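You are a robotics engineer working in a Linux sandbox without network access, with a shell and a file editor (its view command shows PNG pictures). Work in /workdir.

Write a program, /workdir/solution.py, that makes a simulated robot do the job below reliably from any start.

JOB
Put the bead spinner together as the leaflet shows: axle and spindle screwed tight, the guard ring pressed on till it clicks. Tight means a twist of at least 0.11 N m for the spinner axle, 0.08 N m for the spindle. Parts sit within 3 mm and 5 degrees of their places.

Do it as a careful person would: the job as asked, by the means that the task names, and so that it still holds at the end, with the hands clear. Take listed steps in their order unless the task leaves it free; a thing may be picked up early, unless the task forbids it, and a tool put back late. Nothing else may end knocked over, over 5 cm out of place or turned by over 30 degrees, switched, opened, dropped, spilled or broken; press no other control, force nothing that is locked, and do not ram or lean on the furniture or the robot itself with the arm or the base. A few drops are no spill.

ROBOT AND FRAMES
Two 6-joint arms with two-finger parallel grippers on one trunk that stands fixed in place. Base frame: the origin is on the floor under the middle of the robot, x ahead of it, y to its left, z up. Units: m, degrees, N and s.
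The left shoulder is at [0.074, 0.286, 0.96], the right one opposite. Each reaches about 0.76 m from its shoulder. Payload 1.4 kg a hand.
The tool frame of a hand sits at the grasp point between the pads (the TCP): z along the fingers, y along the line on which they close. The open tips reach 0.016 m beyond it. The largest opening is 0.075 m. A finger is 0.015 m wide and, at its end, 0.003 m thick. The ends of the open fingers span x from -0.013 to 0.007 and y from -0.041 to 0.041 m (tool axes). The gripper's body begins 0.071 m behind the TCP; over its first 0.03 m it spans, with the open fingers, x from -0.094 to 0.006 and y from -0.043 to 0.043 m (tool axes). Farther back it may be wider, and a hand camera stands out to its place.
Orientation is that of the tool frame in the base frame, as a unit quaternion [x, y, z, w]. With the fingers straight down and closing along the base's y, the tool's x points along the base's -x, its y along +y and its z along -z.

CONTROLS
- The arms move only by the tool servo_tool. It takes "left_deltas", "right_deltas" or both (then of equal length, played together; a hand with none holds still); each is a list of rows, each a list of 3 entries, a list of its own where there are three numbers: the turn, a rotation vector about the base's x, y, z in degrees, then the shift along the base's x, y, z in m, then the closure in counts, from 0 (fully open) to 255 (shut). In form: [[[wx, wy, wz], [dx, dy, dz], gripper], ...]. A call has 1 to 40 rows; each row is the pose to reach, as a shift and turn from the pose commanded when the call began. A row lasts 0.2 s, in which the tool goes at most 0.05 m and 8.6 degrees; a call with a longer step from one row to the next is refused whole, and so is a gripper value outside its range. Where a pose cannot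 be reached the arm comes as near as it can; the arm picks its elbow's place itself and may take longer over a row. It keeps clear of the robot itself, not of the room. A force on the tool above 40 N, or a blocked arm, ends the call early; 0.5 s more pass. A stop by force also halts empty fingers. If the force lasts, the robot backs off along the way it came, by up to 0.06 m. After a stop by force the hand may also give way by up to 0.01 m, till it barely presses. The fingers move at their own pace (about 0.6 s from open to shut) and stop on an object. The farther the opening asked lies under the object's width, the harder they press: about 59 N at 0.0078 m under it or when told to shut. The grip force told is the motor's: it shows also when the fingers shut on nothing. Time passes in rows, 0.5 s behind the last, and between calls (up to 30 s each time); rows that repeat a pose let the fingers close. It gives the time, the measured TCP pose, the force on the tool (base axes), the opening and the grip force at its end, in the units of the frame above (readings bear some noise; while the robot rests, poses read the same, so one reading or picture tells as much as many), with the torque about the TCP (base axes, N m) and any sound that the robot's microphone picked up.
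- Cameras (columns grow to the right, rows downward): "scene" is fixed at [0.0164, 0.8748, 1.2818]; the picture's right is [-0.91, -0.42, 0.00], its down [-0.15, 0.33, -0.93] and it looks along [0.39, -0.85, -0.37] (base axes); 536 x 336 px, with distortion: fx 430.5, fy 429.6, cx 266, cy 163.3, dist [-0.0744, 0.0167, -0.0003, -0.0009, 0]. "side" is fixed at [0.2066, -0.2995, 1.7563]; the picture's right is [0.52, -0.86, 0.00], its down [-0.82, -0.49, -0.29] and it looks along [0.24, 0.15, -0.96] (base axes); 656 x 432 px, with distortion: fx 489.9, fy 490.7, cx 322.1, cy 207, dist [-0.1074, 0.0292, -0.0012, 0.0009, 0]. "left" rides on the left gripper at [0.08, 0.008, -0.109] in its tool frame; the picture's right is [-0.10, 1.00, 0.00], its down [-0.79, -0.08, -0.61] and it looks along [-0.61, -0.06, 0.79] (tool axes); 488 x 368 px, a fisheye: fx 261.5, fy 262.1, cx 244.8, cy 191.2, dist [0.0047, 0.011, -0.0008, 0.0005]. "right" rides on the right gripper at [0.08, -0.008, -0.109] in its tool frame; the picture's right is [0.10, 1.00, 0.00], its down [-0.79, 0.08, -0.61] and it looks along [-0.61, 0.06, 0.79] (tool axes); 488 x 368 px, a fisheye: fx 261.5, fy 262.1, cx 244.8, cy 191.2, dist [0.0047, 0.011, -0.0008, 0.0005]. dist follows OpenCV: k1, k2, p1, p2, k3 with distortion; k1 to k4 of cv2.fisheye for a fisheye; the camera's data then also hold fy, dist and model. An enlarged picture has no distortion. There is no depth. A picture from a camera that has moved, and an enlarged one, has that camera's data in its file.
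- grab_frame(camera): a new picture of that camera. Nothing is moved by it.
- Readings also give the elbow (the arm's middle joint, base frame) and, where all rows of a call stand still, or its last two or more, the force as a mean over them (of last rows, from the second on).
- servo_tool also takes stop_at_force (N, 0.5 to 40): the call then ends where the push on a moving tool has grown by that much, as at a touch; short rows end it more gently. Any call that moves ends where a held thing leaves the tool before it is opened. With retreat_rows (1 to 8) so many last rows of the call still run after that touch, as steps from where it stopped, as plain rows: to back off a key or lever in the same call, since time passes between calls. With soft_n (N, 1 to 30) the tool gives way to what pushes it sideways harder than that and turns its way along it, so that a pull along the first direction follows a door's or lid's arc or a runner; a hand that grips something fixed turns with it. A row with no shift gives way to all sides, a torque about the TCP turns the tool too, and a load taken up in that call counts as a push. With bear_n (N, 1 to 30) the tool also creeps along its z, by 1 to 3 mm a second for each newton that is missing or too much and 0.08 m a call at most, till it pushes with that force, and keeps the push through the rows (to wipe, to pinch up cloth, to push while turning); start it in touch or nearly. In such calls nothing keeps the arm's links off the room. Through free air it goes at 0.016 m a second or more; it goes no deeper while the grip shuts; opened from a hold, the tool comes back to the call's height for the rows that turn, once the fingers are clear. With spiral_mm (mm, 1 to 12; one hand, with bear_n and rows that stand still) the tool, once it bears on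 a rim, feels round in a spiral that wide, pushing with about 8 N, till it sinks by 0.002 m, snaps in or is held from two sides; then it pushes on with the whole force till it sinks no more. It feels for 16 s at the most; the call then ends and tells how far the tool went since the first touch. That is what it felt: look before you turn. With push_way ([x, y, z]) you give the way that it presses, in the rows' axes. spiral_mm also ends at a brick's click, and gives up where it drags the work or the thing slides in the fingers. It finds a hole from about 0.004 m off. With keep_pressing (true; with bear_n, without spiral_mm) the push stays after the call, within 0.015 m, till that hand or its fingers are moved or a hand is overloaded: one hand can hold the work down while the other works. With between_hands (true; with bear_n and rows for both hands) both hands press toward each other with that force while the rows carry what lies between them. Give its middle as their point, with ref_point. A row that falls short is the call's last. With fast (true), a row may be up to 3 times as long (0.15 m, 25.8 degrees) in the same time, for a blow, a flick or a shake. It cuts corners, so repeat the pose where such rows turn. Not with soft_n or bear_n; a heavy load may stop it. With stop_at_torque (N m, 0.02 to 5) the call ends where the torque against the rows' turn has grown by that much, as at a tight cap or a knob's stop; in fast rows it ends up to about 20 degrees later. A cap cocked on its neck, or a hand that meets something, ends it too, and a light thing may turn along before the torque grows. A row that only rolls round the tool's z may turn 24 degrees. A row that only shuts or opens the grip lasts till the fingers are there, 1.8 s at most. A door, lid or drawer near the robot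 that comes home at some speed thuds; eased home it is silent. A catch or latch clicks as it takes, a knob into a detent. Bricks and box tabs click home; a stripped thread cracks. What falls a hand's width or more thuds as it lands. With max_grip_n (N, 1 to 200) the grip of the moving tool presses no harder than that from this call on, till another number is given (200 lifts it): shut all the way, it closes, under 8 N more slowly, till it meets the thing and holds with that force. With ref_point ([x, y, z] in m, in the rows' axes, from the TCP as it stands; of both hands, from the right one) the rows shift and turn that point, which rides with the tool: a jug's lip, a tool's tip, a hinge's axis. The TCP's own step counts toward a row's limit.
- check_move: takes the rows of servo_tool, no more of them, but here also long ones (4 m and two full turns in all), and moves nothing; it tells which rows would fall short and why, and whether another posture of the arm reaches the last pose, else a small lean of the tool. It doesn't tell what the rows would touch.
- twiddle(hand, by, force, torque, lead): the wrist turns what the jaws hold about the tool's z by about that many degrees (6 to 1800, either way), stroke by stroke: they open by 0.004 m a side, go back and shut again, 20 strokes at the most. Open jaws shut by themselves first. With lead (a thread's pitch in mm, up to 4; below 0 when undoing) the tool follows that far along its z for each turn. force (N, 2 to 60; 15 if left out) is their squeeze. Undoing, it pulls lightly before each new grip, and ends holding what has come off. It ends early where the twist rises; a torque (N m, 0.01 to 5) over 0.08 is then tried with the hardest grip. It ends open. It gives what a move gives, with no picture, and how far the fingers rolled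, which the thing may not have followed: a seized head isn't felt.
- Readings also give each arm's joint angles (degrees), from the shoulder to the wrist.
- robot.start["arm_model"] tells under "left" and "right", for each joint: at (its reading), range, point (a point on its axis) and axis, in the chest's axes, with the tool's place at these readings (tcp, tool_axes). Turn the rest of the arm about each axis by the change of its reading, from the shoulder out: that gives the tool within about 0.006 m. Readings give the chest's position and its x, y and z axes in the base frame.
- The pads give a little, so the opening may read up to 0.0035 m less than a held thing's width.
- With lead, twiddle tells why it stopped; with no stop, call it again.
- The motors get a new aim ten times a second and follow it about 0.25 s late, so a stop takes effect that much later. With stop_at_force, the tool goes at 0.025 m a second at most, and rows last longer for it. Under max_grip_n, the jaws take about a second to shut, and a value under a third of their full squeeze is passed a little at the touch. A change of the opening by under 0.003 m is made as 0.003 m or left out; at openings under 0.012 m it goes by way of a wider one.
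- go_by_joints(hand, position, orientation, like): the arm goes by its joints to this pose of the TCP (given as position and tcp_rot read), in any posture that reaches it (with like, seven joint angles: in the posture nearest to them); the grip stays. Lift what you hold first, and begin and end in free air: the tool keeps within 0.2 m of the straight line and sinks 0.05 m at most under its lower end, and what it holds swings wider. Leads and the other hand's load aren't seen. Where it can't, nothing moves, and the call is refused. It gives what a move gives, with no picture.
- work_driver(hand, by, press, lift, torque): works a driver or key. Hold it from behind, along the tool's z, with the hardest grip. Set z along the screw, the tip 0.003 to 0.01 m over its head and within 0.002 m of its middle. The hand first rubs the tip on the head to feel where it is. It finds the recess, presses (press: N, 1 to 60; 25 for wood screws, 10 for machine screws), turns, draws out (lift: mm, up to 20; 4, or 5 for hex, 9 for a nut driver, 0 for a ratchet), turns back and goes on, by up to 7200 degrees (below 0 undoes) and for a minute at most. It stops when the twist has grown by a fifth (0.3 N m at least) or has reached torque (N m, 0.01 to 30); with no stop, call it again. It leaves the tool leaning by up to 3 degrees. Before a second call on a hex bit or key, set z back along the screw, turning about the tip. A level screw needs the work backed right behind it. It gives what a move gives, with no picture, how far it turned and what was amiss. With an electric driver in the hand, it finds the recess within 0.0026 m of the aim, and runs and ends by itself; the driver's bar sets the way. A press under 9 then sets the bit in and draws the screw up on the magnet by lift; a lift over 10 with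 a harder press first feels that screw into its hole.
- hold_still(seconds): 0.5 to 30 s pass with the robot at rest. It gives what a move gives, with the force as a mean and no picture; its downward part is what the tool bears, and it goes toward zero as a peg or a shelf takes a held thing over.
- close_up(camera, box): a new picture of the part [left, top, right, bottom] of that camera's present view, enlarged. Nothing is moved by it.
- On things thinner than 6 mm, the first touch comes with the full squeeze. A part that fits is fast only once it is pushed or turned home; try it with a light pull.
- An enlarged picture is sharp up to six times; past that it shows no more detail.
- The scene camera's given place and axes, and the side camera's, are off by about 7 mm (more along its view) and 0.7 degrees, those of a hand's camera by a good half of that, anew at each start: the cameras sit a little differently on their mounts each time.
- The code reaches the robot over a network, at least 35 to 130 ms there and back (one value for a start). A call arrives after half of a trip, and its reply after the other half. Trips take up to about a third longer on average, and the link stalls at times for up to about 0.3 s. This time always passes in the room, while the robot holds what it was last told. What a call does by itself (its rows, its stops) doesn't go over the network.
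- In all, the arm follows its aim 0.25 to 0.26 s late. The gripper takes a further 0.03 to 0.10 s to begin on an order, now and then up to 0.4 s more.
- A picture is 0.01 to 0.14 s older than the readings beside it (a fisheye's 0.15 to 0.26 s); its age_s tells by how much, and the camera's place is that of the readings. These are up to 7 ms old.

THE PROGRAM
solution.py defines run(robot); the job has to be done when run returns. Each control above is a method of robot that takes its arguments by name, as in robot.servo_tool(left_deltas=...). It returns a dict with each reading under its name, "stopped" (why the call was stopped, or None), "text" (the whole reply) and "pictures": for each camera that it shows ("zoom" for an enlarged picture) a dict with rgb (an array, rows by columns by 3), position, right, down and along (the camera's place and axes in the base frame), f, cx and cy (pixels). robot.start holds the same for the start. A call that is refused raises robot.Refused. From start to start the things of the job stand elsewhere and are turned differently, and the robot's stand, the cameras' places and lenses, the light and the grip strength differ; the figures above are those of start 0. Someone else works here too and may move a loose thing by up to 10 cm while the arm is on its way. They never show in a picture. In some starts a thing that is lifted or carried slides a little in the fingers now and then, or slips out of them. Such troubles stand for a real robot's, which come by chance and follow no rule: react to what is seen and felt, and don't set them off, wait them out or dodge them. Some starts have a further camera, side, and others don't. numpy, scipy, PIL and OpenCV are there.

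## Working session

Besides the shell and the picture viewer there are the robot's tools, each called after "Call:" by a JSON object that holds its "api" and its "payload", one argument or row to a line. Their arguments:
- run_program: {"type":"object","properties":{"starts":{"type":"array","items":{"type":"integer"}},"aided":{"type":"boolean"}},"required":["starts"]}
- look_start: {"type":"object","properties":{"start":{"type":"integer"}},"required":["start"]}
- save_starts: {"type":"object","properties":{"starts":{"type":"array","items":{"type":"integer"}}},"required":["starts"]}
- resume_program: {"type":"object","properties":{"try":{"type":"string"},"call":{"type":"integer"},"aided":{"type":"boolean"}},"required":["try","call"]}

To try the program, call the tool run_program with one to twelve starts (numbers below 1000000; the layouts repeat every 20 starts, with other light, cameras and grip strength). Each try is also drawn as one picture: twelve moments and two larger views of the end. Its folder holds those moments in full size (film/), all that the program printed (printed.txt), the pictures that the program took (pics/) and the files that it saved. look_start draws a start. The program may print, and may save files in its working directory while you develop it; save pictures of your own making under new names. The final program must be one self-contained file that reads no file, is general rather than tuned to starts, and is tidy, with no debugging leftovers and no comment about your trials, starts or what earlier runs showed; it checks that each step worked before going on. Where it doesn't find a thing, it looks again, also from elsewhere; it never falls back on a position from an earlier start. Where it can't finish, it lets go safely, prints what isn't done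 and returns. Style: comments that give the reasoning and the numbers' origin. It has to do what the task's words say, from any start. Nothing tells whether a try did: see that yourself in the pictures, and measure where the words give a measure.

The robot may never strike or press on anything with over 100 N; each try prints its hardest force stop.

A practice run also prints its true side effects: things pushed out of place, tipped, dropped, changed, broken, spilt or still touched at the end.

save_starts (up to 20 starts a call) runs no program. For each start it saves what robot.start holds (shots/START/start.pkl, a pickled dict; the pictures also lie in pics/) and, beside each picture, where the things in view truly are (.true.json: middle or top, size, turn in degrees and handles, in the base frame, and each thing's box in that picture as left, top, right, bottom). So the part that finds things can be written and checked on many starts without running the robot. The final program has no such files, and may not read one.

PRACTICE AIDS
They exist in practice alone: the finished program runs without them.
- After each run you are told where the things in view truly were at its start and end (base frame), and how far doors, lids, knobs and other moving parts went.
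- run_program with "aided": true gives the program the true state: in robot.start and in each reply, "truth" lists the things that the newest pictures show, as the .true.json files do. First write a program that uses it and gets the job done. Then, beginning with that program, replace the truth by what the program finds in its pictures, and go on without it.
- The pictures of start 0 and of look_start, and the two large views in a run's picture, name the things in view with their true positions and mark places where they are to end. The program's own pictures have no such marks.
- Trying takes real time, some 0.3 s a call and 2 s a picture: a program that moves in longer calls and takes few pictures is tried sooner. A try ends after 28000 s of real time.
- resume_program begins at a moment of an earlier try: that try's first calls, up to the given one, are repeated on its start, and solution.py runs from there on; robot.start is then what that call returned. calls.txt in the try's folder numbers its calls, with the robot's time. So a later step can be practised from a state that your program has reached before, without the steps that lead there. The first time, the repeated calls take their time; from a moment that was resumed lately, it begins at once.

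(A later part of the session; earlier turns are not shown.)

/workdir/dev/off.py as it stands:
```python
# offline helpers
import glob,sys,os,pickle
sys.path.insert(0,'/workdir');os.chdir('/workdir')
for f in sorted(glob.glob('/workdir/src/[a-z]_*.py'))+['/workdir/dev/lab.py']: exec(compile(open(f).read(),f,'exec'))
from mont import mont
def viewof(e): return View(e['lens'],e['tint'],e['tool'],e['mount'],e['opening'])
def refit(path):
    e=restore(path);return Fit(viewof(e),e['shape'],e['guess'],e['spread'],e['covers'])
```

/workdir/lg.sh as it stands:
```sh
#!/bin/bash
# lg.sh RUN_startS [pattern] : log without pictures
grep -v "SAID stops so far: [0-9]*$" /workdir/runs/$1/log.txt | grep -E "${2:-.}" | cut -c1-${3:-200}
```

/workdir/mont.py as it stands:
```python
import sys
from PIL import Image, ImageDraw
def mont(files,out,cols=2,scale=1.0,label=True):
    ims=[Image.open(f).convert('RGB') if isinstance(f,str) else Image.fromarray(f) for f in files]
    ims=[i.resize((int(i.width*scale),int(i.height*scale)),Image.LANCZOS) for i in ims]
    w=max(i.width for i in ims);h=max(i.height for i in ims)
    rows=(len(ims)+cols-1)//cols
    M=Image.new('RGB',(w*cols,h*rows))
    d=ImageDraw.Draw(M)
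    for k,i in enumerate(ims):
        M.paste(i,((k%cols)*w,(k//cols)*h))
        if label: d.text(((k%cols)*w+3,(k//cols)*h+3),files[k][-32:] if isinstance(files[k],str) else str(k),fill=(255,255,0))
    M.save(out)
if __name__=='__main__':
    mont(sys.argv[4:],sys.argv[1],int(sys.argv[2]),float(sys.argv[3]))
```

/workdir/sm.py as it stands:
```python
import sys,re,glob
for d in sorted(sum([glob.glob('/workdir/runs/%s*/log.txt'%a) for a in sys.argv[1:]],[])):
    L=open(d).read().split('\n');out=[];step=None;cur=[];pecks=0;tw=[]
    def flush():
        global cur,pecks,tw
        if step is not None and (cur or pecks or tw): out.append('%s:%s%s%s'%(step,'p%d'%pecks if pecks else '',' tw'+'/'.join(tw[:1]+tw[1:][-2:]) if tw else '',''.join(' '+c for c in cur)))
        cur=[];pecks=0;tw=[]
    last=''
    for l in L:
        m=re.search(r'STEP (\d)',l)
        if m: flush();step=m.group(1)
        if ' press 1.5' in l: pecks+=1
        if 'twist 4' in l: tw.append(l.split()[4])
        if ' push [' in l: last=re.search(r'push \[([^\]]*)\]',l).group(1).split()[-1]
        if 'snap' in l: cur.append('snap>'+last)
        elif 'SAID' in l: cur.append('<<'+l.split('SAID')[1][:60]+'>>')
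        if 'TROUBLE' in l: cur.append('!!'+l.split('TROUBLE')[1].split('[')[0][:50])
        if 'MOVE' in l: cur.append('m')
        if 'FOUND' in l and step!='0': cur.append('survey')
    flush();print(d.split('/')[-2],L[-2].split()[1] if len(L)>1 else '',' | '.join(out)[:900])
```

Call:
{"api": "run_program", "payload": {
  "starts": [4,5,8,9,10,11],
  "aided": true
}}

```text
start 4: the program ran to its end; ended at 1164 s after 560 calls; force stops 0; side effects: none; picture: runs/049_start4/film.png
truly, at the start (base frame, m): spinner foot middle [0.536, -0.102, 0.75], turned -92.0 degrees; ball bearing middle [0.512, -0.23, 0.768], turned 90.0 degrees; ball bearing middle [0.428, -0.23, 0.768], turned 90.0 degrees; spacer sleeve middle [0.47, -0.23, 0.773], turned 90.0 degrees; spinner bowl middle [0.567, 0.113, 0.77], turned 92.0 degrees; beading needle middle [0.599, -0.232, 0.796], turned 110.0 degrees; spinner axle middle [0.484, -0.325, 0.753], turned -15.0 degrees; guard ring middle [0.441, 0.07, 0.752], turned 86.0 degrees; spindle middle [0.388, -0.294, 0.75], turned 162.0 degrees; peg block middle [0.518, -0.23, 0.755], turned -90.0 degrees; brake cheek middle [0.458, -0.465, 0.774], turned -93.0 degrees; plain cheek middle [0.528, -0.465, 0.771], turned -86.0 degrees; brake cheek middle [0.458, -0.545, 0.774], turned -87.0 degrees; coil bridge middle [0.603, -0.425, 0.779], turned 3.0 degrees; plain cheek middle [0.528, -0.545, 0.771], turned -94.0 degrees
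truly, at the end (base frame, m): spinner foot middle [0.527, -0.098, 0.75], turned -98.0 degrees; ball bearing middle [0.53, -0.075, 0.8], turned 112.0 degrees; ball bearing middle [0.53, -0.075, 0.778], turned -91.0 degrees; spacer sleeve middle [0.53, -0.075, 0.789], turned -46.0 degrees; spinner bowl middle [0.53, -0.075, 0.803], turned 32.0 degrees; beading needle middle [0.525, -0.161, 0.797], turned -98.0 degrees; spinner axle middle [0.53, -0.075, 0.779], turned 121.0 degrees; guard ring middle [0.53, -0.075, 0.814], turned 37.0 degrees; spindle middle [0.53, -0.075, 0.858], turned 153.0 degrees; brake cheek middle [0.458, -0.465, 0.774], turned -93.0 degrees; brake cheek middle [0.458, -0.545, 0.774], turned -87.0 degrees; plain cheek middle [0.528, -0.465, 0.771], turned -86.0 degrees; plain cheek middle [0.528, -0.545, 0.771], turned -94.0 degrees; seed bead dish middle [0.433, -0.67, 0.753], turned 90.0 degrees; peg block middle [0.517, -0.229, 0.755], turned -90.0 degrees; coil bridge middle [0.603, -0.425, 0.779], turned 3.0 degrees
Trouble: stopped in row 9 (right hand): the held thing left the tool; the commanded pose is now the measured one

start 5: the program ran to its end; ended at 1076 s after 543 calls; force stops 0; side effects: none; picture: runs/049_start5/film.png
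truly, at the start (base frame, m): spinner foot middle [0.514, -0.072, 0.75], turned -90.0 degrees; ball bearing middle [0.456, -0.271, 0.768], turned 95.0 degrees; ball bearing middle [0.372, -0.279, 0.768], turned 95.0 degrees; spacer sleeve middle [0.414, -0.275, 0.773], turned 95.0 degrees; spinner bowl middle [0.514, 0.104, 0.77], turned 89.0 degrees; beading needle middle [0.543, -0.266, 0.796], turned 115.0 degrees; spinner axle middle [0.422, -0.192, 0.753], turned 69.0 degrees; guard ring middle [0.365, -0.006, 0.752], turned 52.0 degrees; spindle middle [0.336, -0.152, 0.75], turned 118.0 degrees; peg block middle [0.462, -0.271, 0.755], turned -85.0 degrees; brake cheek middle [0.408, -0.465, 0.774], turned -93.0 degrees; plain cheek middle [0.478, -0.465, 0.771], turned -86.0 degrees; coil bridge middle [0.553, -0.425, 0.779], turned 3.0 degrees; brake cheek middle [0.408, -0.545, 0.774], turned -87.0 degrees; plain cheek middle [0.478, -0.545, 0.771], turned -94.0 degrees; leaflet middle [0.697, -0.07, 0.873], turned -90.0 degrees
truly, at the end (base frame, m): spinner foot middle [0.503, -0.07, 0.75], turned -94.0 degrees; ball bearing middle [0.505, -0.048, 0.778], turned -50.0 degrees; spacer sleeve middle [0.505, -0.048, 0.789], turned -52.0 degrees; spinner bowl middle [0.505, -0.047, 0.803], turned 40.0 degrees; beading needle middle [0.506, -0.133, 0.797], turned -92.0 degrees; spinner axle middle [0.505, -0.047, 0.779], turned -179.0 degrees; guard ring middle [0.505, -0.047, 0.814], turned -62.0 degrees; spindle middle [0.505, -0.047, 0.858], turned 139.0 degrees; brake cheek middle [0.408, -0.465, 0.774], turned -93.0 degrees; brake cheek middle [0.408, -0.545, 0.774], turned -87.0 degrees; plain cheek middle [0.478, -0.465, 0.771], turned -86.0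 degrees; plain cheek middle [0.478, -0.545, 0.771], turned -94.0 degrees; peg block middle [0.464, -0.272, 0.755], turned -86.0 degrees; seed bead dish middle [0.383, -0.67, 0.753], turned 90.0 degrees; coil bridge middle [0.553, -0.425, 0.779], turned 3.0 degrees; coil bridge middle [0.553, -0.535, 0.779], turned -3.0 degrees

start 8: the program ran to its end; ended at 244 s after 67 calls; force stops 0; side effects: none; picture: runs/049_start8/film.png
truly, at the start (base frame, m): spinner foot middle [0.562, 0.007, 0.75], turned -93.0 degrees; ball bearing middle [0.511, -0.12, 0.768], turned 91.0 degrees; ball bearing middle [0.427, -0.121, 0.768], turned 91.0 degrees; spacer sleeve middle [0.469, -0.12, 0.773], turned 91.0 degrees; spinner bowl middle [0.577, 0.226, 0.77], turned 88.0 degrees; beading needle middle [0.599, -0.121, 0.796], turned 111.0 degrees; spinner axle middle [0.516, -0.21, 0.753], turned -39.0 degrees; guard ring middle [0.45, 0.169, 0.752], turned 89.0 degrees; spindle middle [0.428, 0.061, 0.75], turned 167.0 degrees; brake cheek middle [0.458, -0.445, 0.774], turned -87.0 degrees; brake cheek middle [0.458, -0.365, 0.774], turned -93.0 degrees; seed bead dish middle [0.433, -0.57, 0.753], turned 90.0 degrees; plain cheek middle [0.528, -0.445, 0.771], turned -94.0 degrees; plain cheek middle [0.528, -0.365, 0.771], turned -86.0 degrees; peg block middle [0.517, -0.12, 0.755], turned -89.0 degrees; coil bridge middle [0.603, -0.435, 0.779], turned -3.0 degrees
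truly, at the end (base frame, m): spinner foot middle [0.562, 0.007, 0.75], turned -93.0 degrees; ball bearing middle [0.511, -0.117, 0.768], turned 89.0 degrees; ball bearing middle [0.427, -0.116, 0.768], turned 90.0 degrees; spacer sleeve middle [0.469, -0.116, 0.773], turned 90.0 degrees; spinner bowl middle [0.577, 0.226, 0.77], turned 88.0 degrees; beading needle middle [0.598, -0.12, 0.796], turned 109.0 degrees; spinner axle middle [0.461, -0.156, 0.75], turned 129.0 degrees; guard ring middle [0.45, 0.169, 0.752], turned 89.0 degrees; spindle middle [0.428, 0.061, 0.75], turned 167.0 degrees; brake cheek middle [0.458, -0.445, 0.774], turned -87.0 degrees; brake cheek middle [0.458, -0.365, 0.774], turned -93.0 degrees; seed bead dish middle [0.433, -0.57, 0.753], turned 90.0 degrees; plain cheek middle [0.528, -0.445, 0.771], turned -94.0 degrees; plain cheek middle [0.528, -0.365, 0.771], turned -86.0 degrees; coil bridge middle [0.603, -0.435, 0.779], turned -3.0 degrees; coil bridge middle [0.603, -0.325, 0.779], turned 3.0 degrees
Trouble: the axle is not where it should be
Trouble: no arm has room at the axle
Trouble: no arm has room at the axle
Trouble: no arm has room at the axle
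Trouble: no arm has room at the axle
Trouble: no arm has room at the axle
FAILED screw the axle in

start 9: the program ran to its end; ended at 968 s after 584 calls; force stops 0; side effects: none; picture: runs/049_start9/film.png
truly, at the start (base frame, m): spinner foot middle [0.49, 0.054, 0.75], turned -90.0 degrees; ball bearing middle [0.462, -0.08, 0.768], turned 90.0 degrees; ball bearing middle [0.378, -0.08, 0.768], turned 90.0 degrees; spacer sleeve middle [0.42, -0.08, 0.773], turned 90.0 degrees; spinner bowl middle [0.508, 0.263, 0.77], turned 80.0 degrees; beading needle middle [0.549, -0.082, 0.796], turned 110.0 degrees; spinner axle middle [0.404, -0.172, 0.753], turned -36.0 degrees; guard ring middle [0.365, 0.217, 0.752], turned -173.0 degrees; spindle middle [0.381, -0.004, 0.75], turned -123.0 degrees; peg block middle [0.468, -0.08, 0.755], turned -90.0 degrees; brake cheek middle [0.408, -0.315, 0.774], turned -93.0 degrees; plain cheek middle [0.478, -0.315, 0.771], turned -86.0 degrees; coil bridge middle [0.553, -0.275, 0.779], turned 3.0 degrees; brake cheek middle [0.408, -0.395, 0.774], turned -87.0 degrees; leaflet middle [0.696, 0.101, 0.873], turned -92.0 degrees; plain cheek middle [0.478, -0.395, 0.771], turned -94.0 degrees
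truly, at the end (base frame, m): spinner foot middle [0.485, 0.065, 0.75], turned -94.0 degrees; ball bearing middle [0.487, 0.088, 0.8], turned 97.0 degrees; ball bearing middle [0.487, 0.088, 0.778], turned 108.0 degrees; spacer sleeve middle [0.487, 0.088, 0.789], turned 89.0 degrees; spinner bowl middle [0.487, 0.088, 0.803], turned 99.0 degrees; beading needle middle [0.547, -0.082, 0.796], turned 110.0 degrees; spinner axle middle [0.487, 0.088, 0.779], turned -78.0 degrees; guard ring middle [0.487, 0.088, 0.814], turned -122.0 degrees; spindle middle [0.364, 0.058, 0.75], turned -152.0 degrees; brake cheek middle [0.408, -0.395, 0.774], turned -87.0 degrees; brake cheek middle [0.408, -0.315, 0.774], turned -93.0 degrees; seed bead dish middle [0.383, -0.52, 0.753], turned 90.0 degrees; plain cheek middle [0.478, -0.395, 0.771], turned -94.0 degrees; plain cheek middle [0.478, -0.315, 0.771], turned -86.0 degrees; coil bridge middle [0.553, -0.385, 0.779], turned -3.0 degrees; warp spool middle [0.383, -0.72, 0.758], turned 90.0 degrees
Trouble: the place for the spindle is not to be seen
Trouble: stopped in row 6 (right hand): the arm was blocked; the commanded pose is now the measured one
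Trouble: the place for the spindle is not to be seen
Trouble: the place for the spindle is not to be seen
Trouble: the place for the spindle is not to be seen
Trouble: the place for the spindle is not to be seen
FAILED screw the spindle on

start 10: the program ran to its end; ended at 477 s after 136 calls; force stops 0; side effects: sp axle is still touched; picture: runs/049_start10/film.png
truly, at the start (base frame, m): spinner foot middle [0.464, -0.097, 0.75], turned -87.0 degrees; ball bearing middle [0.388, -0.274, 0.768], turned 91.0 degrees; ball bearing middle [0.304, -0.276, 0.768], turned 91.0 degrees; spacer sleeve middle [0.346, -0.275, 0.773], turned 91.0 degrees; spinner bowl middle [0.459, 0.086, 0.77], turned 88.0 degrees; beading needle middle [0.476, -0.275, 0.796], turned 111.0 degrees; spinner axle middle [0.335, -0.083, 0.753], turned -11.0 degrees; guard ring middle [0.331, 0.064, 0.752], turned -84.0 degrees; spindle middle [0.296, -0.159, 0.75], turned -178.0 degrees; peg block middle [0.394, -0.274, 0.755], turned -89.0 degrees; brake cheek middle [0.358, -0.465, 0.774], turned -93.0 degrees; plain cheek middle [0.428, -0.465, 0.771], turned -86.0 degrees; coil bridge middle [0.503, -0.425, 0.779], turned 3.0 degrees; leaflet middle [0.64, -0.075, 0.873], turned -90.0 degrees; brake cheek middle [0.358, -0.545, 0.774], turned -87.0 degrees; plain cheek middle [0.428, -0.545, 0.771], turned -94.0 degrees
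truly, at the end (base frame, m): spinner foot middle [0.464, -0.097, 0.75], turned -87.0 degrees; ball bearing middle [0.388, -0.274, 0.768], turned 91.0 degrees; ball bearing middle [0.304, -0.276, 0.768], turned 91.0 degrees; spacer sleeve middle [0.346, -0.275, 0.773], turned 91.0 degrees; spinner bowl middle [0.459, 0.086, 0.77], turned 88.0 degrees; beading needle middle [0.476, -0.275, 0.796], turned 111.0 degrees; spinner axle middle [0.144, -0.097, 0.064], turned -16.0 degrees; guard ring middle [0.331, 0.064, 0.752], turned -84.0 degrees; spindle middle [0.296, -0.159, 0.75], turned -178.0 degrees; brake cheek middle [0.358, -0.465, 0.774], turned -93.0 degrees; brake cheek middle [0.358, -0.545, 0.774], turned -87.0 degrees; plain cheek middle [0.428, -0.465, 0.771], turned -86.0 degrees; peg block middle [0.394, -0.274, 0.755], turned -89.0 degrees; plain cheek middle [0.428, -0.545, 0.771], turned -94.0 degrees; coil bridge middle [0.503, -0.425, 0.779], turned 3.0 degrees; seed bead dish middle [0.333, -0.67, 0.753], turned 90.0 degrees
Trouble: the axle is not where it should be
Trouble: the axle is not where it should be
Trouble: the axle is not where it should be
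Trouble: the axle is not where it should be
Trouble: the axle is not to be seen
Trouble: the axle is not where it should be
FAILED screw the axle in

start 11: the program ran to its end; ended at 1222 s after 541 calls; force stops 0; side effects: none; picture: runs/049_start11/film.png
truly, at the start (base frame, m): spinner foot middle [0.417, -0.059, 0.75], turned -83.0 degrees; ball bearing middle [0.333, -0.209, 0.768], turned 93.0 degrees; ball bearing middle [0.249, -0.213, 0.768], turned 93.0 degrees; spacer sleeve middle [0.291, -0.211, 0.773], turned 93.0 degrees; spinner bowl middle [0.419, 0.128, 0.77], turned -89.0 degrees; beading needle middle [0.42, -0.207, 0.796], turned 113.0 degrees; spinner axle middle [0.277, -0.007, 0.753], turned -166.0 degrees; guard ring middle [0.291, 0.118, 0.752], turned 84.0 degrees; spindle middle [0.292, -0.095, 0.75], turned 106.0 degrees; peg block middle [0.339, -0.208, 0.755], turned -87.0 degrees; coil bridge middle [0.453, -0.425, 0.779], turned 3.0 degrees; leaflet middle [0.597, -0.07, 0.873], turned -90.0 degrees; brake cheek middle [0.308, -0.465, 0.774], turned -93.0 degrees; plain cheek middle [0.378, -0.465, 0.771], turned -86.0 degrees; brake cheek middle [0.308, -0.545, 0.774], turned -87.0 degrees; plain cheek middle [0.378, -0.545, 0.771], turned -94.0 degrees
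truly, at the end (base frame, m): spinner foot middle [0.411, -0.059, 0.75], turned -85.0 degrees; ball bearing middle [0.409, -0.035, 0.8], turned 100.0 degrees; ball bearing middle [0.409, -0.035, 0.778], turned 19.0 degrees; spacer sleeve middle [0.409, -0.036, 0.789], turned -162.0 degrees; spinner bowl middle [0.409, -0.036, 0.803], turned -152.0 degrees; beading needle middle [0.423, -0.122, 0.797], turned -87.0 degrees; spinner axle middle [0.409, -0.036, 0.779], turned -113.0 degrees; guard ring middle [0.409, -0.036, 0.814], turned -91.0 degrees; spindle middle [0.409, -0.036, 0.858], turned 65.0 degrees; brake cheek middle [0.308, -0.465, 0.774], turned -93.0 degrees; brake cheek middle [0.308, -0.545, 0.774], turned -87.0 degrees; plain cheek middle [0.378, -0.465, 0.771], turned -86.0 degrees; plain cheek middle [0.378, -0.545, 0.771], turned -94.0 degrees; coil bridge middle [0.453, -0.425, 0.779], turned 3.0 degrees; coil bridge middle [0.453, -0.535, 0.779], turned -3.0 degrees; peg block middle [0.338, -0.208, 0.755], turned -88.0 degrees
```

```bash
cd /workdir && python sm.py 049 && ./lg.sh 049_start8 . 260 | head -80
```

```text
049_start10 473.7 1: << heard: thud>> !! the axle is not where it should be  survey !! the axle is not where it should be  survey survey !! the axle is not where it should be  survey !! the axle is not where it should be  survey survey !! the axle is not to be seen  survey !! the axle is not where it should be 
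049_start11 1215.6 1:p4 tw0.0/0.19/0.32 | 2:p2 | 3:p2 | 4:p1 | 6:p2 | 7:p1 snap>-14. | 8:p1 tw0.03/0.12/0.16 | 9:p2 m m m
049_start4 1157.7 1:p2 tw0.05/0.45 << stopped in row 9 (right hand): the held thing left the tool>> !! stopped in row 9 (right hand): the held thing lef survey | 2:p2 | 3:p2 | 4:p1 | 6:p2 | 7:p1 snap>-14. | 8:p1 tw0.02/0.1/0.15 | 9:p3 m m
049_start5 1071.0 1:p2 tw0.01/0.16/0.26 | 2:p2 | 3:p4 | 4:p1 | 6:p2 | 7:p1 snap>-16. | 8:p2 tw0.01/0.11/0.14 | 9:p2 m m
049_start8 240.3 1: !! the axle is not where it should be  survey !! no arm has room at the axle  !! no arm has room at the axle  survey !! no arm has room at the axle  !! no arm has room at the axle  !! no arm has room at the axle 
049_start9 961.0 1:p2 tw0.02/0.2/0.26 | 2:p2 | 3:p2 | 4:p2 | 6:p2 | 7:p1 snap>-16. | 8:p6 !! the place for the spindle is not to be seen  << stopped in row 6 (right hand): the arm was blocked; the com>> !! stopped in row 6 (right hand): the arm was blocke !! the place for the spindle is not to be seen  survey !! the place for the spindle is not to be seen  !! the place for the spindle is not to be seen  !! the place for the spindle is not to be seen 
   0    0.0 DUMP 0
   0    0.0 STEP 0 find the parts
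   3    4.3   o000 l sight 0.90/110 s1.3 [-8.  -1.  -0.5 -0.  -0.4  1. ]
   5    8.5   o001 l sight 0.70/134 s2.0 [ 3.  -1.4 -1.4 -0.5  0.4 -1.1]
   7   13.3   o002 l sight 0.92/150 s1.5 [ 0.9 -0.6 -0.5 -0.2  0.1 -1.5]
   9   15.7   o003 l sight 0.72/120 s1.8 [-0.1  2.5  0.  -0.4 -0.  -0.4]
  12   25.2   o004 r sight 0.69/132 s2.3 [ 4.3  7.9 -2.   0.4  0.2  0.7]
  14   29.9   o005 r sight 0.88/154 s1.0 [-0.1 -0.6 -0.3  0.2 -0.2 -0. ]
  16   32.2   o006 r sight 0.67/130 s1.1 [ 0.2 -0.1 -0.4  0.3  0.1  0.2]
  16   32.2 FOUND foot [550.8   6.8] -92 rack [ 510.5 -121.8] axle (508, -211, 750, -54, 104) earing (417, -130, 768, 0, 0) sleeve (460, -122, 773, 0, 0) earing (500, -119, 768, 0, 0) bowl (564, 227, 769, 0, 0) d ring (438, 168, 752, 0, 0) pindle (420, 62, 749
  16   32.2 DUMP 1
  16   32.2 STEP 1 screw the axle in
  18   65.7 INSPECTED axle [ 506.  -216.8  753. ] -57 89 T:r axle [0.516, -0.21] y-39 t90 z0.74
  22   71.4   o007 r AXLE 0.00/199 s0.0 [0. 0. 0. 0. 0. 0.]
  22   71.4 TROUBLE the axle is not where it should be [('screw_in_axle', 1759), ('stand_axle_up', 1749), ('holder_of', 1665), ('fetch', 1528), ('take', 1466), ('new', 2055), ('approach', 1453), ('lose', 1463)]
  26   81.1   o008 l sight 0.91/167 s1.9 [ 3.1  2.2  0.2 -0.2  0.5 -1.7]
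  28   84.8   o009 l sight 0.85/131 s2.9 [ 2.7  0.  -0.3 -0.4  0.8  0. ]
  30   87.0   o010 l sight 0.75/101 s2.0 [ 1.  -1.  -0.8 -0.3  0.3 -0.2]
  33   96.3   o011 r sight 0.88/160 s1.5 [-1.4 -1.7 -0.1  0.2 -0.2  0. ]
  35   99.7   o012 r sight 0.83/121 s1.1 [-0.4 -0.6 -0.3  0.2 -0.4  0. ]
  37  102.1   o013 r sight 1.00/41 s1.4 [ 0.2 -0.2 -0.6  0.4 -0.1  0.2]
  37  102.1 FOUND foot [554.9   5.5] -94 rack [ 510.3 -119.2] axle (452, -157, 750, -19, 104) earing (419, -117, 768, 0, 0) sleeve (460, -117, 773, 0, 0) earing (501, -117, 768, 0, 0) bowl (573, 226, 769, 0, 0) d ring (444, 170, 752, 0, 0) pindle (422, 61, 749
  39  136.0 INSPECTED axle [ 451.5 -161.2  750.1] -14 104 T:r axle [0.461, -0.156] y129 t105 z0.728
  39  136.0 TROUBLE no arm has room at the axle [('screw_in_axle', 1759), ('stand_axle_up', 1749), ('holder_of', 1665), ('fetch', 1527), ('lay_ready', 1522), ('lay_anew', 1561), ('cheapest', 1211)]
  42  148.6 INSPECTED axle [ 449.4 -156.2  750.1] -13 104 T:r axle [0.461, -0.156] y129 t105 z0.728
  42  148.6 TROUBLE no arm has room at the axle [('screw_in_axle', 1759), ('stand_axle_up', 1749), ('holder_of', 1665), ('fetch', 1527), ('lay_ready', 1522), ('lay_anew', 1561), ('cheapest', 1211)]
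  46  162.4   o014 l sight 0.86/152 s1.2 [ 4.3 -3.6 -0.4  0.  -0.   0.2]
  48  165.7   o015 l sight 0.89/158 s1.1 [-1.1  1.5  0.3 -0.1  0.   0.2]
  50  168.1   o016 l sight 0.78/138 s1.0 [ 0.2 -1.  -0.4 -0.2  0.2  0.1]
  53  177.8   o017 r sight 0.66/149 s1.2 [-0.1  0.4 -0.3  0.1 -0.1  0. ]
  55  182.7   o018 r sight 0.89/159 s1.3 [-1.2 -1.   0.2  0.  -0.2 -0.3]
  57  185.2   o019 r sight 0.65/166 s0.7 [ 0.2 -0.  -0.2  0.2  0.1  0.2]
  57  185.2 FOUND foot [556.9   1.9] -93 rack [ 514.2 -121.7] axle (454, -164, 750, -4, 104) earing (420, -122, 768, 0, 0) sleeve (463, -121, 773, 0, 0) earing (503, -121, 768, 0, 0) bowl (574, 226, 769, 0, 0) d ring (445, 170, 752, 0, 0) pindle (423, 61, 749,
  59  217.2 INSPECTED axle [ 451.7 -158.4  753. ] -15 89 T:r axle [0.461, -0.156] y129 t105 z0.728
  59  217.2 TROUBLE no arm has room at the axle [('screw_in_axle', 1759), ('stand_axle_up', 1749), ('holder_of', 1665), ('fetch', 1527), ('lay_ready', 1522), ('lay_anew', 1561), ('cheapest', 1211)]
  62  228.0 INSPECTED axle [ 452.9 -161.2  750.1] -10 104 T:r axle [0.461, -0.156] y129 t105 z0.728
  62  228.0 TROUBLE no arm has room at the axle [('screw_in_axle', 1759), ('stand_axle_up', 1749), ('holder_of', 1665), ('fetch', 1527), ('lay_ready', 1522), ('lay_anew', 1561), ('cheapest', 1211)]
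  65  235.2 INSPECTED axle [ 453.3 -158.2  750.1] -9 104 T:r axle [0.461, -0.156] y129 t105 z0.728
  65  235.2 TROUBLE no arm has room at the axle [('screw_in_axle', 1759), ('stand_axle_up', 1749), ('holder_of', 1665), ('fetch', 1527), ('lay_ready', 1522), ('lay_anew', 1561), ('cheapest', 1211)]
  66  240.3 DUMP end
```

```bash
cd /workdir && ./lg.sh 049_start10 . 240 | head -130
```

```text
   0    0.0 DUMP 0
   0    0.0 STEP 0 find the parts
   3    4.7   o000 l sight 0.67/72 s1.3 [-0.2  7.  -0.9 -0.6  0.1 -1. ]
   5    8.9   o001 l sight 0.89/169 s3.0 [-11.9  -2.7  -0.2  -0.1  -0.5  -3.5]
   7   12.4   o002 l sight 0.73/131 s1.8 [-8.5  2.9 -0.  -0.3 -0.6 -1.2]
   9   16.4   o003 l sight 0.78/73 s2.6 [-0.2  3.5  0.7 -0.9 -0.5 -0.1]
  12   25.1   o004 r sight 0.84/91 s1.3 [-2.4 -2.9 -0.4  0.4  0.  -0.5]
  14   28.7   o005 r sight 0.65/159 s0.7 [-0.6 -0.4  0.2 -0.1 -0.1 -0.2]
  16   32.7   o006 r sight 0.56/140 s1.4 [-1.  -1.5 -0.   0.3  0.2  0.1]
  16   32.7 FOUND foot [460.8 -94.4] -87 rack [ 392.6 -272.1] axle (331, -82, 753, -30, 89) earing (302, -273, 768, 0, 0) sleeve (345, -273, 773, 0, 0) earing (382, -269, 768, 0, 0) bowl (457, 87, 769, 0, 0) d ring (327, 66, 752, 0, 0) pind
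  16   32.7 DUMP 1
  16   32.7 STEP 1 screw the axle in
  18   64.5 INSPECTED axle [330.1 -79.  753. ] -27 89 T:r axle [0.335, -0.083] y-11 t90 z0.74
  22   69.4   o007 r AXLE 0.40/202 s1.4 [ 2.7  9.  -0.7 -0.  -0.   3.7]
  23   71.0 SAID heard: thud
  24   71.0   o008 r AXLE 0.00/226 s0.0 [ 0.  0.  0.  0.  0. -0.]
  24   71.0 TROUBLE the axle is not where it should be [('screw_in_axle', 1759), ('stand_axle_up', 1749), ('holder_of', 1665), ('fetch', 1528), ('take', 1466), ('new', 2055), ('approach', 1453), ('lose', 1463)]
  28   81.9   o009 l sight 0.89/168 s1.1 [ 2.2 -3.7 -0.1 -0.  -0.2 -0.2]
  30   85.3   o010 l sight 0.60/121 s0.8 [-0.5  0.6  0.1 -0.1 -0.2  0.1]
  32   89.0   o011 l sight 0.80/101 s1.0 [ 0.7  0.4 -0.5 -0.2  0.1 -0.4]
  35   97.0   o012 r sight 0.84/111 s1.0 [-0.   0.2 -0.2  0.1 -0.   0.1]
  37  100.4   o013 r sight 0.61/140 s0.5 [-0.1 -0.3 -0.1  0.1  0.   0.1]
  39  104.2   o014 r sight 0.65/109 s1.0 [ 0.2  0.2 -0.7  0.2  0.1  0.3]
  39  104.2 FOUND foot [462.5 -97.1] -87 rack [ 393.6 -275.4] axle (451, 88, 753, 158, 89) earing None sleeve (346, -276, 773, 0, 0) earing (386, -273, 768, 0, 0) bowl (458, 86, 769, 0, 0) d ring (327, 63, 752, 0, 0) pindle (293, -160, 749,
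  42  141.1 TROUBLE the axle is not where it should be [('screw_in_axle', 1759), ('stand_axle_up', 1749), ('holder_of', 1665), ('fetch', 1527), ('lay_ready', 1518), ('new', 2055), ('inspect', 1379), ('lose', 1463)]
  45  147.5   o015 l sight 0.74/134 s1.0 [-0.3  1.5 -0.3 -0.3  0.1 -0.8]
  47  152.1   o016 l sight 0.85/156 s1.1 [-1.3 -0.3 -0.2 -0.  -0.3  0.5]
  49  154.4   o017 l sight 0.94/71 s1.1 [ 0.9 -0.4 -0.7 -0.2 -0.  -0.3]
  52  162.3   o018 r sight 0.83/103 s0.7 [-0.3  0.  -0.   0.1  0.1  0.2]
  54  165.9   o019 r sight 0.68/158 s0.7 [ 0.2 -0.2  0.   0.1  0.1  0.1]
  56  169.7   o020 r sight 0.59/133 s0.7 [-0.1 -0.2 -0.1  0.  -0.   0.2]
  56  169.7 FOUND foot [460.6 -96. ] -87 rack [ 391.8 -274. ] axle None earing (302, -274, 768, 0, 0) sleeve (344, -275, 773, 0, 0) earing (385, -272, 768, 0, 0) bowl (456, 87, 769, 0, 0) d ring (325, 65, 752, 0, 0) pindle (293, -159, 749, 
  59  205.3   o021 l sight 0.91/172 s0.9 [ 0.3 -0.6 -0.1  0.1  0.   0.1]
  61  208.7   o022 l sight 0.74/115 s2.7 [-1.1  0.9  0.6  0.1 -0.8  0.3]
  63  212.7   o023 l sight 0.74/74 s1.7 [ 0.1 -0.1  0.  -0.7 -0.2  0. ]
  66  221.6   o024 r sight 0.82/102 s0.6 [-0.1 -0.  -0.1  0.1  0.1  0.1]
  68  225.0   o025 r sight 0.67/161 s0.7 [ 0.2  0.1 -0.2  0.1  0.1  0. ]
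  70  229.1   o026 r sight 0.57/161 s0.7 [-0.3 -0.4 -0.   0.1 -0.   0.1]
  70  229.1 FOUND foot [459.6 -95.9] -87 rack [ 391.6 -273.9] axle (431, 113, 753, -18, 89) earing (302, -275, 768, 0, 0) sleeve (344, -275, 773, 0, 0) earing (383, -269, 768, 0, 0) bowl (456, 86, 769, 0, 0) d ring (325, 65, 752, 0, 0) pind
  73  260.2 TROUBLE the axle is not where it should be [('screw_in_axle', 1759), ('stand_axle_up', 1749), ('holder_of', 1665), ('fetch', 1527), ('lay_ready', 1518), ('new', 2055), ('inspect', 1379), ('lose', 1463)]
  76  264.7   o027 l sight 0.90/163 s2.3 [ 4.  -3.1  0.1  0.  -0.2 -0.1]
  78  268.1   o028 l sight 0.59/135 s0.8 [-1.3  0.5  0.4 -0.  -0.1  0.1]
  80  271.6   o029 l sight 0.80/101 s1.3 [ 0.8  0.2 -0.5 -0.1  0.1 -0.4]
  83  279.6   o030 r sight 0.84/111 s1.1 [-0.6  0.2 -0.1  0.1 -0.   0. ]
  85  282.9   o031 r sight 0.60/139 s0.5 [-0.1 -0.1 -0.1  0.2  0.   0.1]
  87  286.2   o032 r sight 0.68/115 s1.2 [ 0.6  0.7 -0.8  0.2  0.2  0.3]
  87  286.2 FOUND foot [462.3 -98.2] -87 rack [ 393.3 -276.6] axle (447, 78, 753, 175, 89) earing (303, -276, 768, 0, 0) sleeve (345, -277, 773, 0, 0) earing (389, -273, 768, 0, 0) bowl (458, 85, 769, 0, 0) d ring (327, 62, 752, 0, 0) pindl
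  90  317.3 TROUBLE the axle is not where it should be [('screw_in_axle', 1759), ('stand_axle_up', 1749), ('holder_of', 1665), ('fetch', 1527), ('lay_ready', 1518), ('new', 2055), ('inspect', 1379), ('lose', 1463)]
  93  323.1   o033 l sight 0.85/136 s0.5 [ 0.1  0.1 -0.3 -0.2  0.1 -0.4]
  95  326.4   o034 l sight 0.84/155 s1.2 [-2.   0.3  0.2  0.1 -0.3  0.4]
  97  328.8   o035 l sight 0.90/69 s1.1 [ 0.8 -0.3 -0.7 -0.2 -0.1 -0.1]
 100  336.5   o036 r sight 0.84/103 s0.5 [ 0.   0.4 -0.   0.1  0.   0.1]
 102  339.7   o037 r sight 0.68/160 s0.4 [ 0.1 -0.1 -0.   0.1  0.1  0.1]
 104  343.5   o038 r sight 0.59/132 s0.7 [-0.1 -0.2 -0.1  0.  -0.   0.1]
 104  343.5 FOUND foot [460.6 -97.5] -87 rack [ 392.2 -276. ] axle None earing (301, -276, 768, 0, 0) sleeve (344, -277, 773, 0, 0) earing (385, -273, 768, 0, 0) bowl (456, 85, 769, 0, 0) d ring (326, 63, 752, 0, 0) pindle (293, -160, 749, 
 107  373.3   o039 l sight 0.91/172 s0.7 [ 0.3 -0.4 -0.1  0.   0.1 -0.1]
 109  376.6   o040 l sight 0.76/115 s2.6 [-1.   0.7  0.5  0.2 -0.7  0.3]
 111  380.2   o041 l sight 0.81/75 s2.3 [-0.1 -0.1  0.1 -0.8 -0.4  0.2]
 114  388.1   o042 r sight 0.87/137 s0.7 [-0.2  0.   0.2 -0.1 -0.  -0. ]
 116  391.4   o043 r sight 0.67/161 s0.5 [ 0.1  0.  -0.1  0.1  0.2  0. ]
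 118  395.3   o044 r sight 0.56/164 s0.5 [-0.1 -0.2 -0.1  0.1  0.   0. ]
 118  395.3 FOUND foot [459.8 -97.1] -86 rack [ 392.  -275.2] axle None earing (303, -276, 768, 0, 0) sleeve (344, -276, 773, 0, 0) earing (382, -272, 768, 0, 0) bowl (456, 86, 769, 0, 0) d ring (325, 64, 752, 0, 0) pindle (292, -163, 749, 
 118  395.3 TROUBLE the axle is not to be seen [('screw_in_axle', 1758), ('locate', 1673)]
 121  424.9   o045 l sight 0.89/166 s0.7 [ 1.5 -2.6 -0.1  0.   0.1 -0.6]
 123  428.3   o046 l sight 0.62/125 s0.7 [-0.6  0.4  0.2 -0.  -0.2  0.2]
 125  431.9   o047 l sight 0.80/102 s1.1 [ 0.8  0.2 -0.6 -0.2  0.1 -0.2]
 128  439.9   o048 r sight 0.84/112 s1.0 [ 0.   0.7 -0.1  0.1 -0.   0.1]
 130  443.2   o049 r sight 0.61/141 s0.5 [ 0.  -0.1 -0.1  0.1  0.1  0.1]
 132  446.9   o050 r sight 0.66/110 s1.0 [ 0.5  0.6 -0.7  0.1  0.1  0.3]
 132  446.9 FOUND foot [461.5 -98.4] -87 rack [ 392.8 -276.9] axle (544, -199, 750, 86, 104) earing (301, -277, 768, 0, 0) sleeve (345, -278, 773, 0, 0) earing (387, -274, 768, 0, 0) bowl (457, 85, 769, 0, 0) d ring (326, 62, 752, 0, 0) pin
 134  471.5 TROUBLE the axle is not where it should be [('screw_in_axle', 1759), ('stand_axle_up', 1749), ('holder_of', 1665), ('fetch', 1527), ('lay_ready', 1518), ('new', 2055), ('inspect', 1379), ('lose', 1463)]
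 135  473.7 DUMP end
```

```bash
cd /workdir && cat ov.sh; ./ov.sh 049_start10 a 2 1 7 8; ls runs/049_start10/pics | head -30; sed -n 1,400p runs/049_start10/replies.txt | grep -E "^---|heard|right_position|right_wrist_force|right_tcp_rot" | sed -n 30,90p | cut -c1-220; cat dev/t14.py
```

```text
#!/bin/bash
# ov.sh run out cols scale idx...
cd /workdir; d=$(ls -d runs/$1* | head -1); o=$2; c=$3; s=$4; shift 4
python mont.py v/$o.png $c $s $(for i in "$@"; do printf "$d/o%03d.jpg " $i; done) >/dev/null
000_left.json
000_left.png
000_right.json
000_right.png
000_scene.json
000_scene.png
000_side.json
000_side.png
003_left.json
003_left.png
006_left.json
006_left.png
008_left.json
008_left.png
011_left.json
011_left.png
015_right.json
015_right.png
018_right.json
018_right.png
020_right.json
020_right.png
023_zoom.json
023_zoom.png
027_zoom.json
027_zoom.png
030_zoom.json
030_zoom.png
035_left.json
035_left.png
right_position: [0.4182, -0.1273, 0.9369]
right_tcp_rot: [-0.448, 0.893, 0.021, 0.037]
right_wrist_force: [-1.4, -1.0, -0.8]
--- 12 grab_frame {'camera': 'right'}
--- 13 servo_tool {'right_deltas': (13, array([ -0.7,   5.2, -69.3]), array([-41.3, -29.4,  11.2]), 0)}
right_position: [0.3775, -0.1541, 0.946]
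right_tcp_rot: [0.13, 0.991, 0.012, 0.0]
right_wrist_force: [1.1, 1.4, 0.4]
--- 14 grab_frame {'camera': 'right'}
--- 15 servo_tool {'right_deltas': (7, array([-0.7, -0.6, 17.6]), array([  -2.8, -119.8,   -1.2]), 0)}
right_position: [0.3741, -0.272, 0.9449]
right_tcp_rot: [-0.017, 1.0, 0.006, 0.002]
right_wrist_force: [1.3, -0.3, -1.6]
--- 16 grab_frame {'camera': 'right'}
--- 17 servo_tool {'right_deltas': (9, array([  0.7,   2.1, -40.5]), array([-33.1, 188.2, -93.6]), 0)}
right_position: [0.3415, -0.0865, 0.8543]
right_tcp_rot: [0.329, 0.944, 0.012, -0.007]
right_wrist_force: [4.2, 1.3, -0.4]
--- 18 close_up {'camera': 'right', 'box': [176, 33, 320, 177]}
--- 19 servo_tool {'right_deltas': (4, array([-0.1, -0.4,  0. ]), array([ 1.4, -0.6,  2.8]), 170)}
right_position: [0.342, -0.0873, 0.8545]
right_tcp_rot: [0.33, 0.944, 0.01, -0.007]
right_wrist_force: [0.2, -1.1, -0.6]
--- 20 servo_tool {'right_deltas': (5, array([2.3, 3.4, 8.6]), array([ -1.7,   6. , -34.4]), 170)}
right_position: [0.3399, -0.0808, 0.8226]
right_tcp_rot: [0.259, 0.965, 0.02, -0.039]
right_wrist_force: [-2.3, 0.0, 0.6]
--- 21 servo_tool {'right_deltas': (2, array([-0.1, -0. ,  0. ]), array([ 0.3,  0.1, -0.2]), 170)}
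right_position: [0.34, -0.0811, 0.8217]
right_tcp_rot: [0.259, 0.965, 0.019, -0.039]
right_wrist_force: [-1.4, 0.0, -0.2]
--- 22 close_up {'camera': 'right', 'box': [175, 54, 320, 199]}
--- 23 servo_tool {'right_deltas': (4, array([-0.2, -0.2,  3.9]), array([  3.5,  11.7, -35.7]), 170)}
right_position: [0.3443, -0.0694, 0.7868]
right_tcp_rot: [0.228, 0.973, 0.017, -0.041]
right_wrist_force: [0.1, -0.6, 1.3]
heard: thud
--- 24 close_up {'camera': 'right', 'box': [173, 71, 321, 219]}
--- 25 servo_tool {'right_deltas': (6, array([ 0.3, -0.2, -0.1]), array([-0. ,  0.7, 55.1]), 170)}
right_position: [0.3445, -0.0692, 0.8367]
right_tcp_rot: [0.227, 0.973, 0.017, -0.041]
right_wrist_force: [1.1, -0.2, -0.3]
--- 26 servo_tool {'right_deltas': (16, array([-3. , -4.7, -6. ]), array([-124. , -351.3,  142.7]), 170)}
right_position: [0.2224, -0.4194, 0.9829]
right_tcp_rot: [0.275, 0.961, 0.004, 0.009]
right_wrist_force: [3.9, -0.7, 2.2]
--- 27 servo_tool {'left_deltas': (21, array([  -7.4,  -14.6, -120.2]), array([ 213.7, -439.2,  -50.2]), 0)}
right_position: [0.2219, -0.419, 0.9834]
right_tcp_rot: [0.275, 0.961, 0.004, 0.009]
right_wrist_force: [1.0, -0.5, 0.2]
--- 28 grab_frame {'camera': 'left'}
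--- 29 servo_tool {'left_deltas': (12, array([ 6.9,  6.2, 62. ]), array([-79.4,   9.5,  13.6]), 0)}
right_position: [0.2216, -0.4189, 0.9834]
right_tcp_rot: [0.275, 0.961, 0.004, 0.009]
right_wrist_force: [1.6, -1.0, 0.8]
exec(open('/workdir/dev/off.py').read())
last=None
for f in sorted(glob.glob('runs/%s/fit*.pkl'%sys.argv[1])):
    e=restore(f);t=[(x['centre'],x['tilt'],x['yaw']) for x in e['truth'].get(sys.argv[2],[])]
    if t and t!=last: print(f[-7:-4],e['tag'],t);last=t
```

View /workdir/runs/049_start10/film.png

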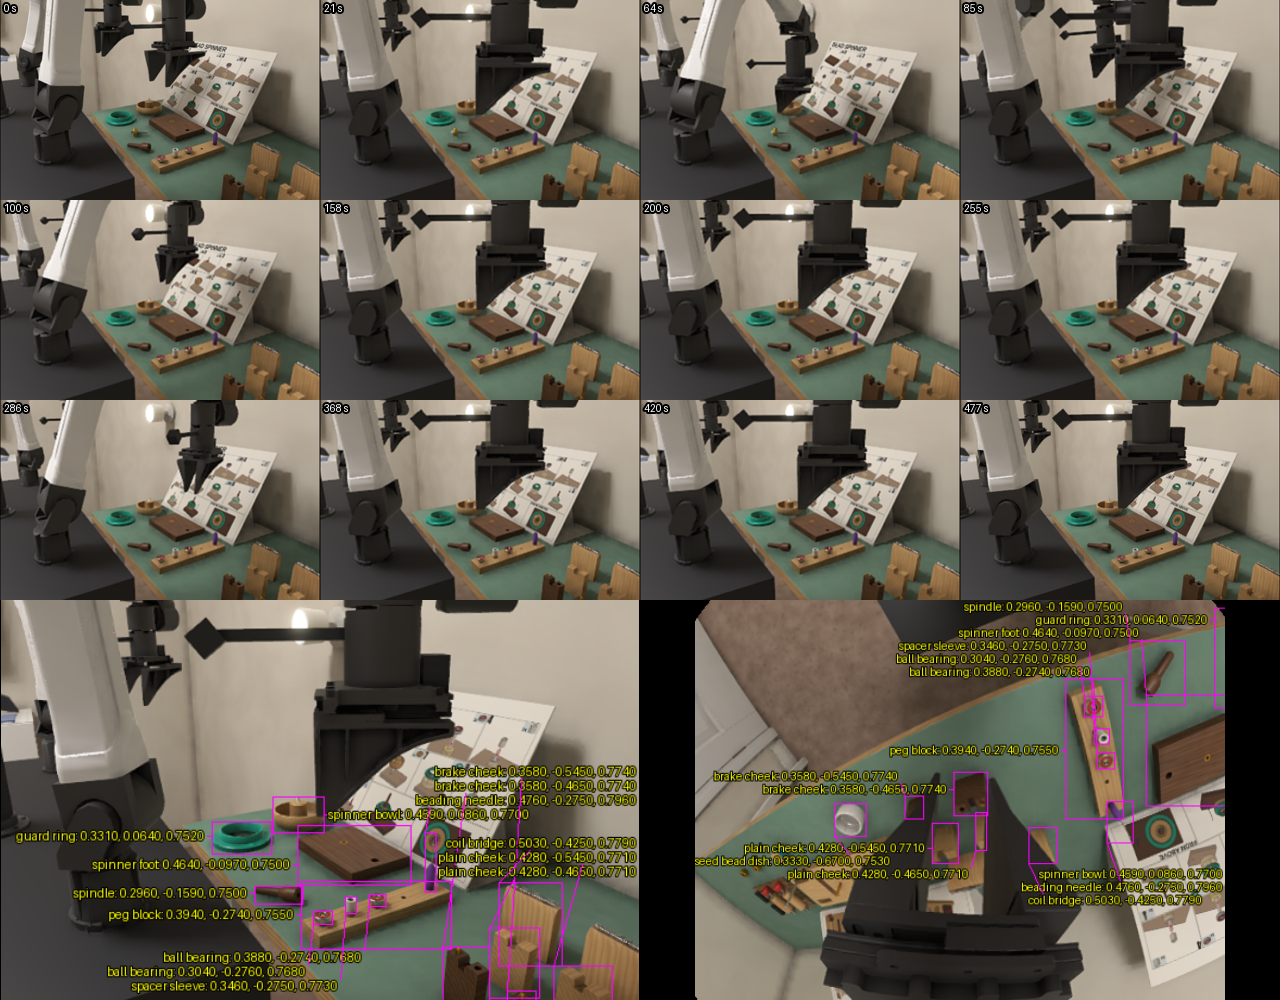

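```bash
cd /workdir && python mont.py v/a.png 3 1 runs/049_start10/pics/023_zoom.png runs/049_start10/o007.jpg runs/049_start10/o008.jpg runs/049_start8/pics/023_zoom.png runs/049_start8/o007.jpg  >/dev/null; python dev/t14.py 049_start10 "spinner axle"; python dev/t14.py 049_start8 "spinner axle"; ls runs/049_start8/pics | sed -n 22,30p; cat runs/049_start10/calls.txt | sed -n 15,26p | cut -c1-200;  cat runs/049_start8/calls.txt | sed -n 15,26p | cut -c1-200
```

```text
000 l sight [([0.335, -0.083, 0.753], 90, -11.0)]
007 r AXLE [([0.289, -0.045, 0.75], 105, 20.0)]
008 r AXLE [([0.144, -0.096, 0.064], 70, -11.0)]
021 l sight [([0.144, -0.096, 0.064], 70, -12.0)]
027 l sight [([0.144, -0.096, 0.064], 70, -13.0)]
036 r sight [([0.144, -0.096, 0.064], 70, -14.0)]
044 r sight [([0.144, -0.097, 0.064], 70, -14.0)]
045 l sight [([0.144, -0.097, 0.064], 70, -15.0)]
000 l sight [([0.516, -0.21, 0.753], 90, -39.0)]
007 r AXLE [([0.461, -0.156, 0.75], 105, 129.0)]
020_right.png
023_zoom.json
023_zoom.png
028_zoom.json
028_zoom.png
033_left.json
033_left.png
036_left.json
036_left.png
15 32.7 s servo_tool
16 32.7 s grab_frame
17 64.5 s servo_tool
18 64.5 s close_up
19 66.8 s servo_tool
20 68.4 s servo_tool
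21 69.4 s servo_tool
22 69.5 s close_up
23 71.0 s servo_tool
24 71.1 s close_up
25 73.1 s servo_tool
26 77.0 s servo_tool
15 32.2 s servo_tool
16 32.3 s grab_frame
17 65.7 s servo_tool
18 65.8 s close_up
19 68.2 s servo_tool
20 70.4 s servo_tool
21 71.4 s servo_tool
22 71.5 s close_up
23 73.5 s servo_tool
24 76.8 s servo_tool
25 81.1 s servo_tool
26 81.2 s grab_frame
```

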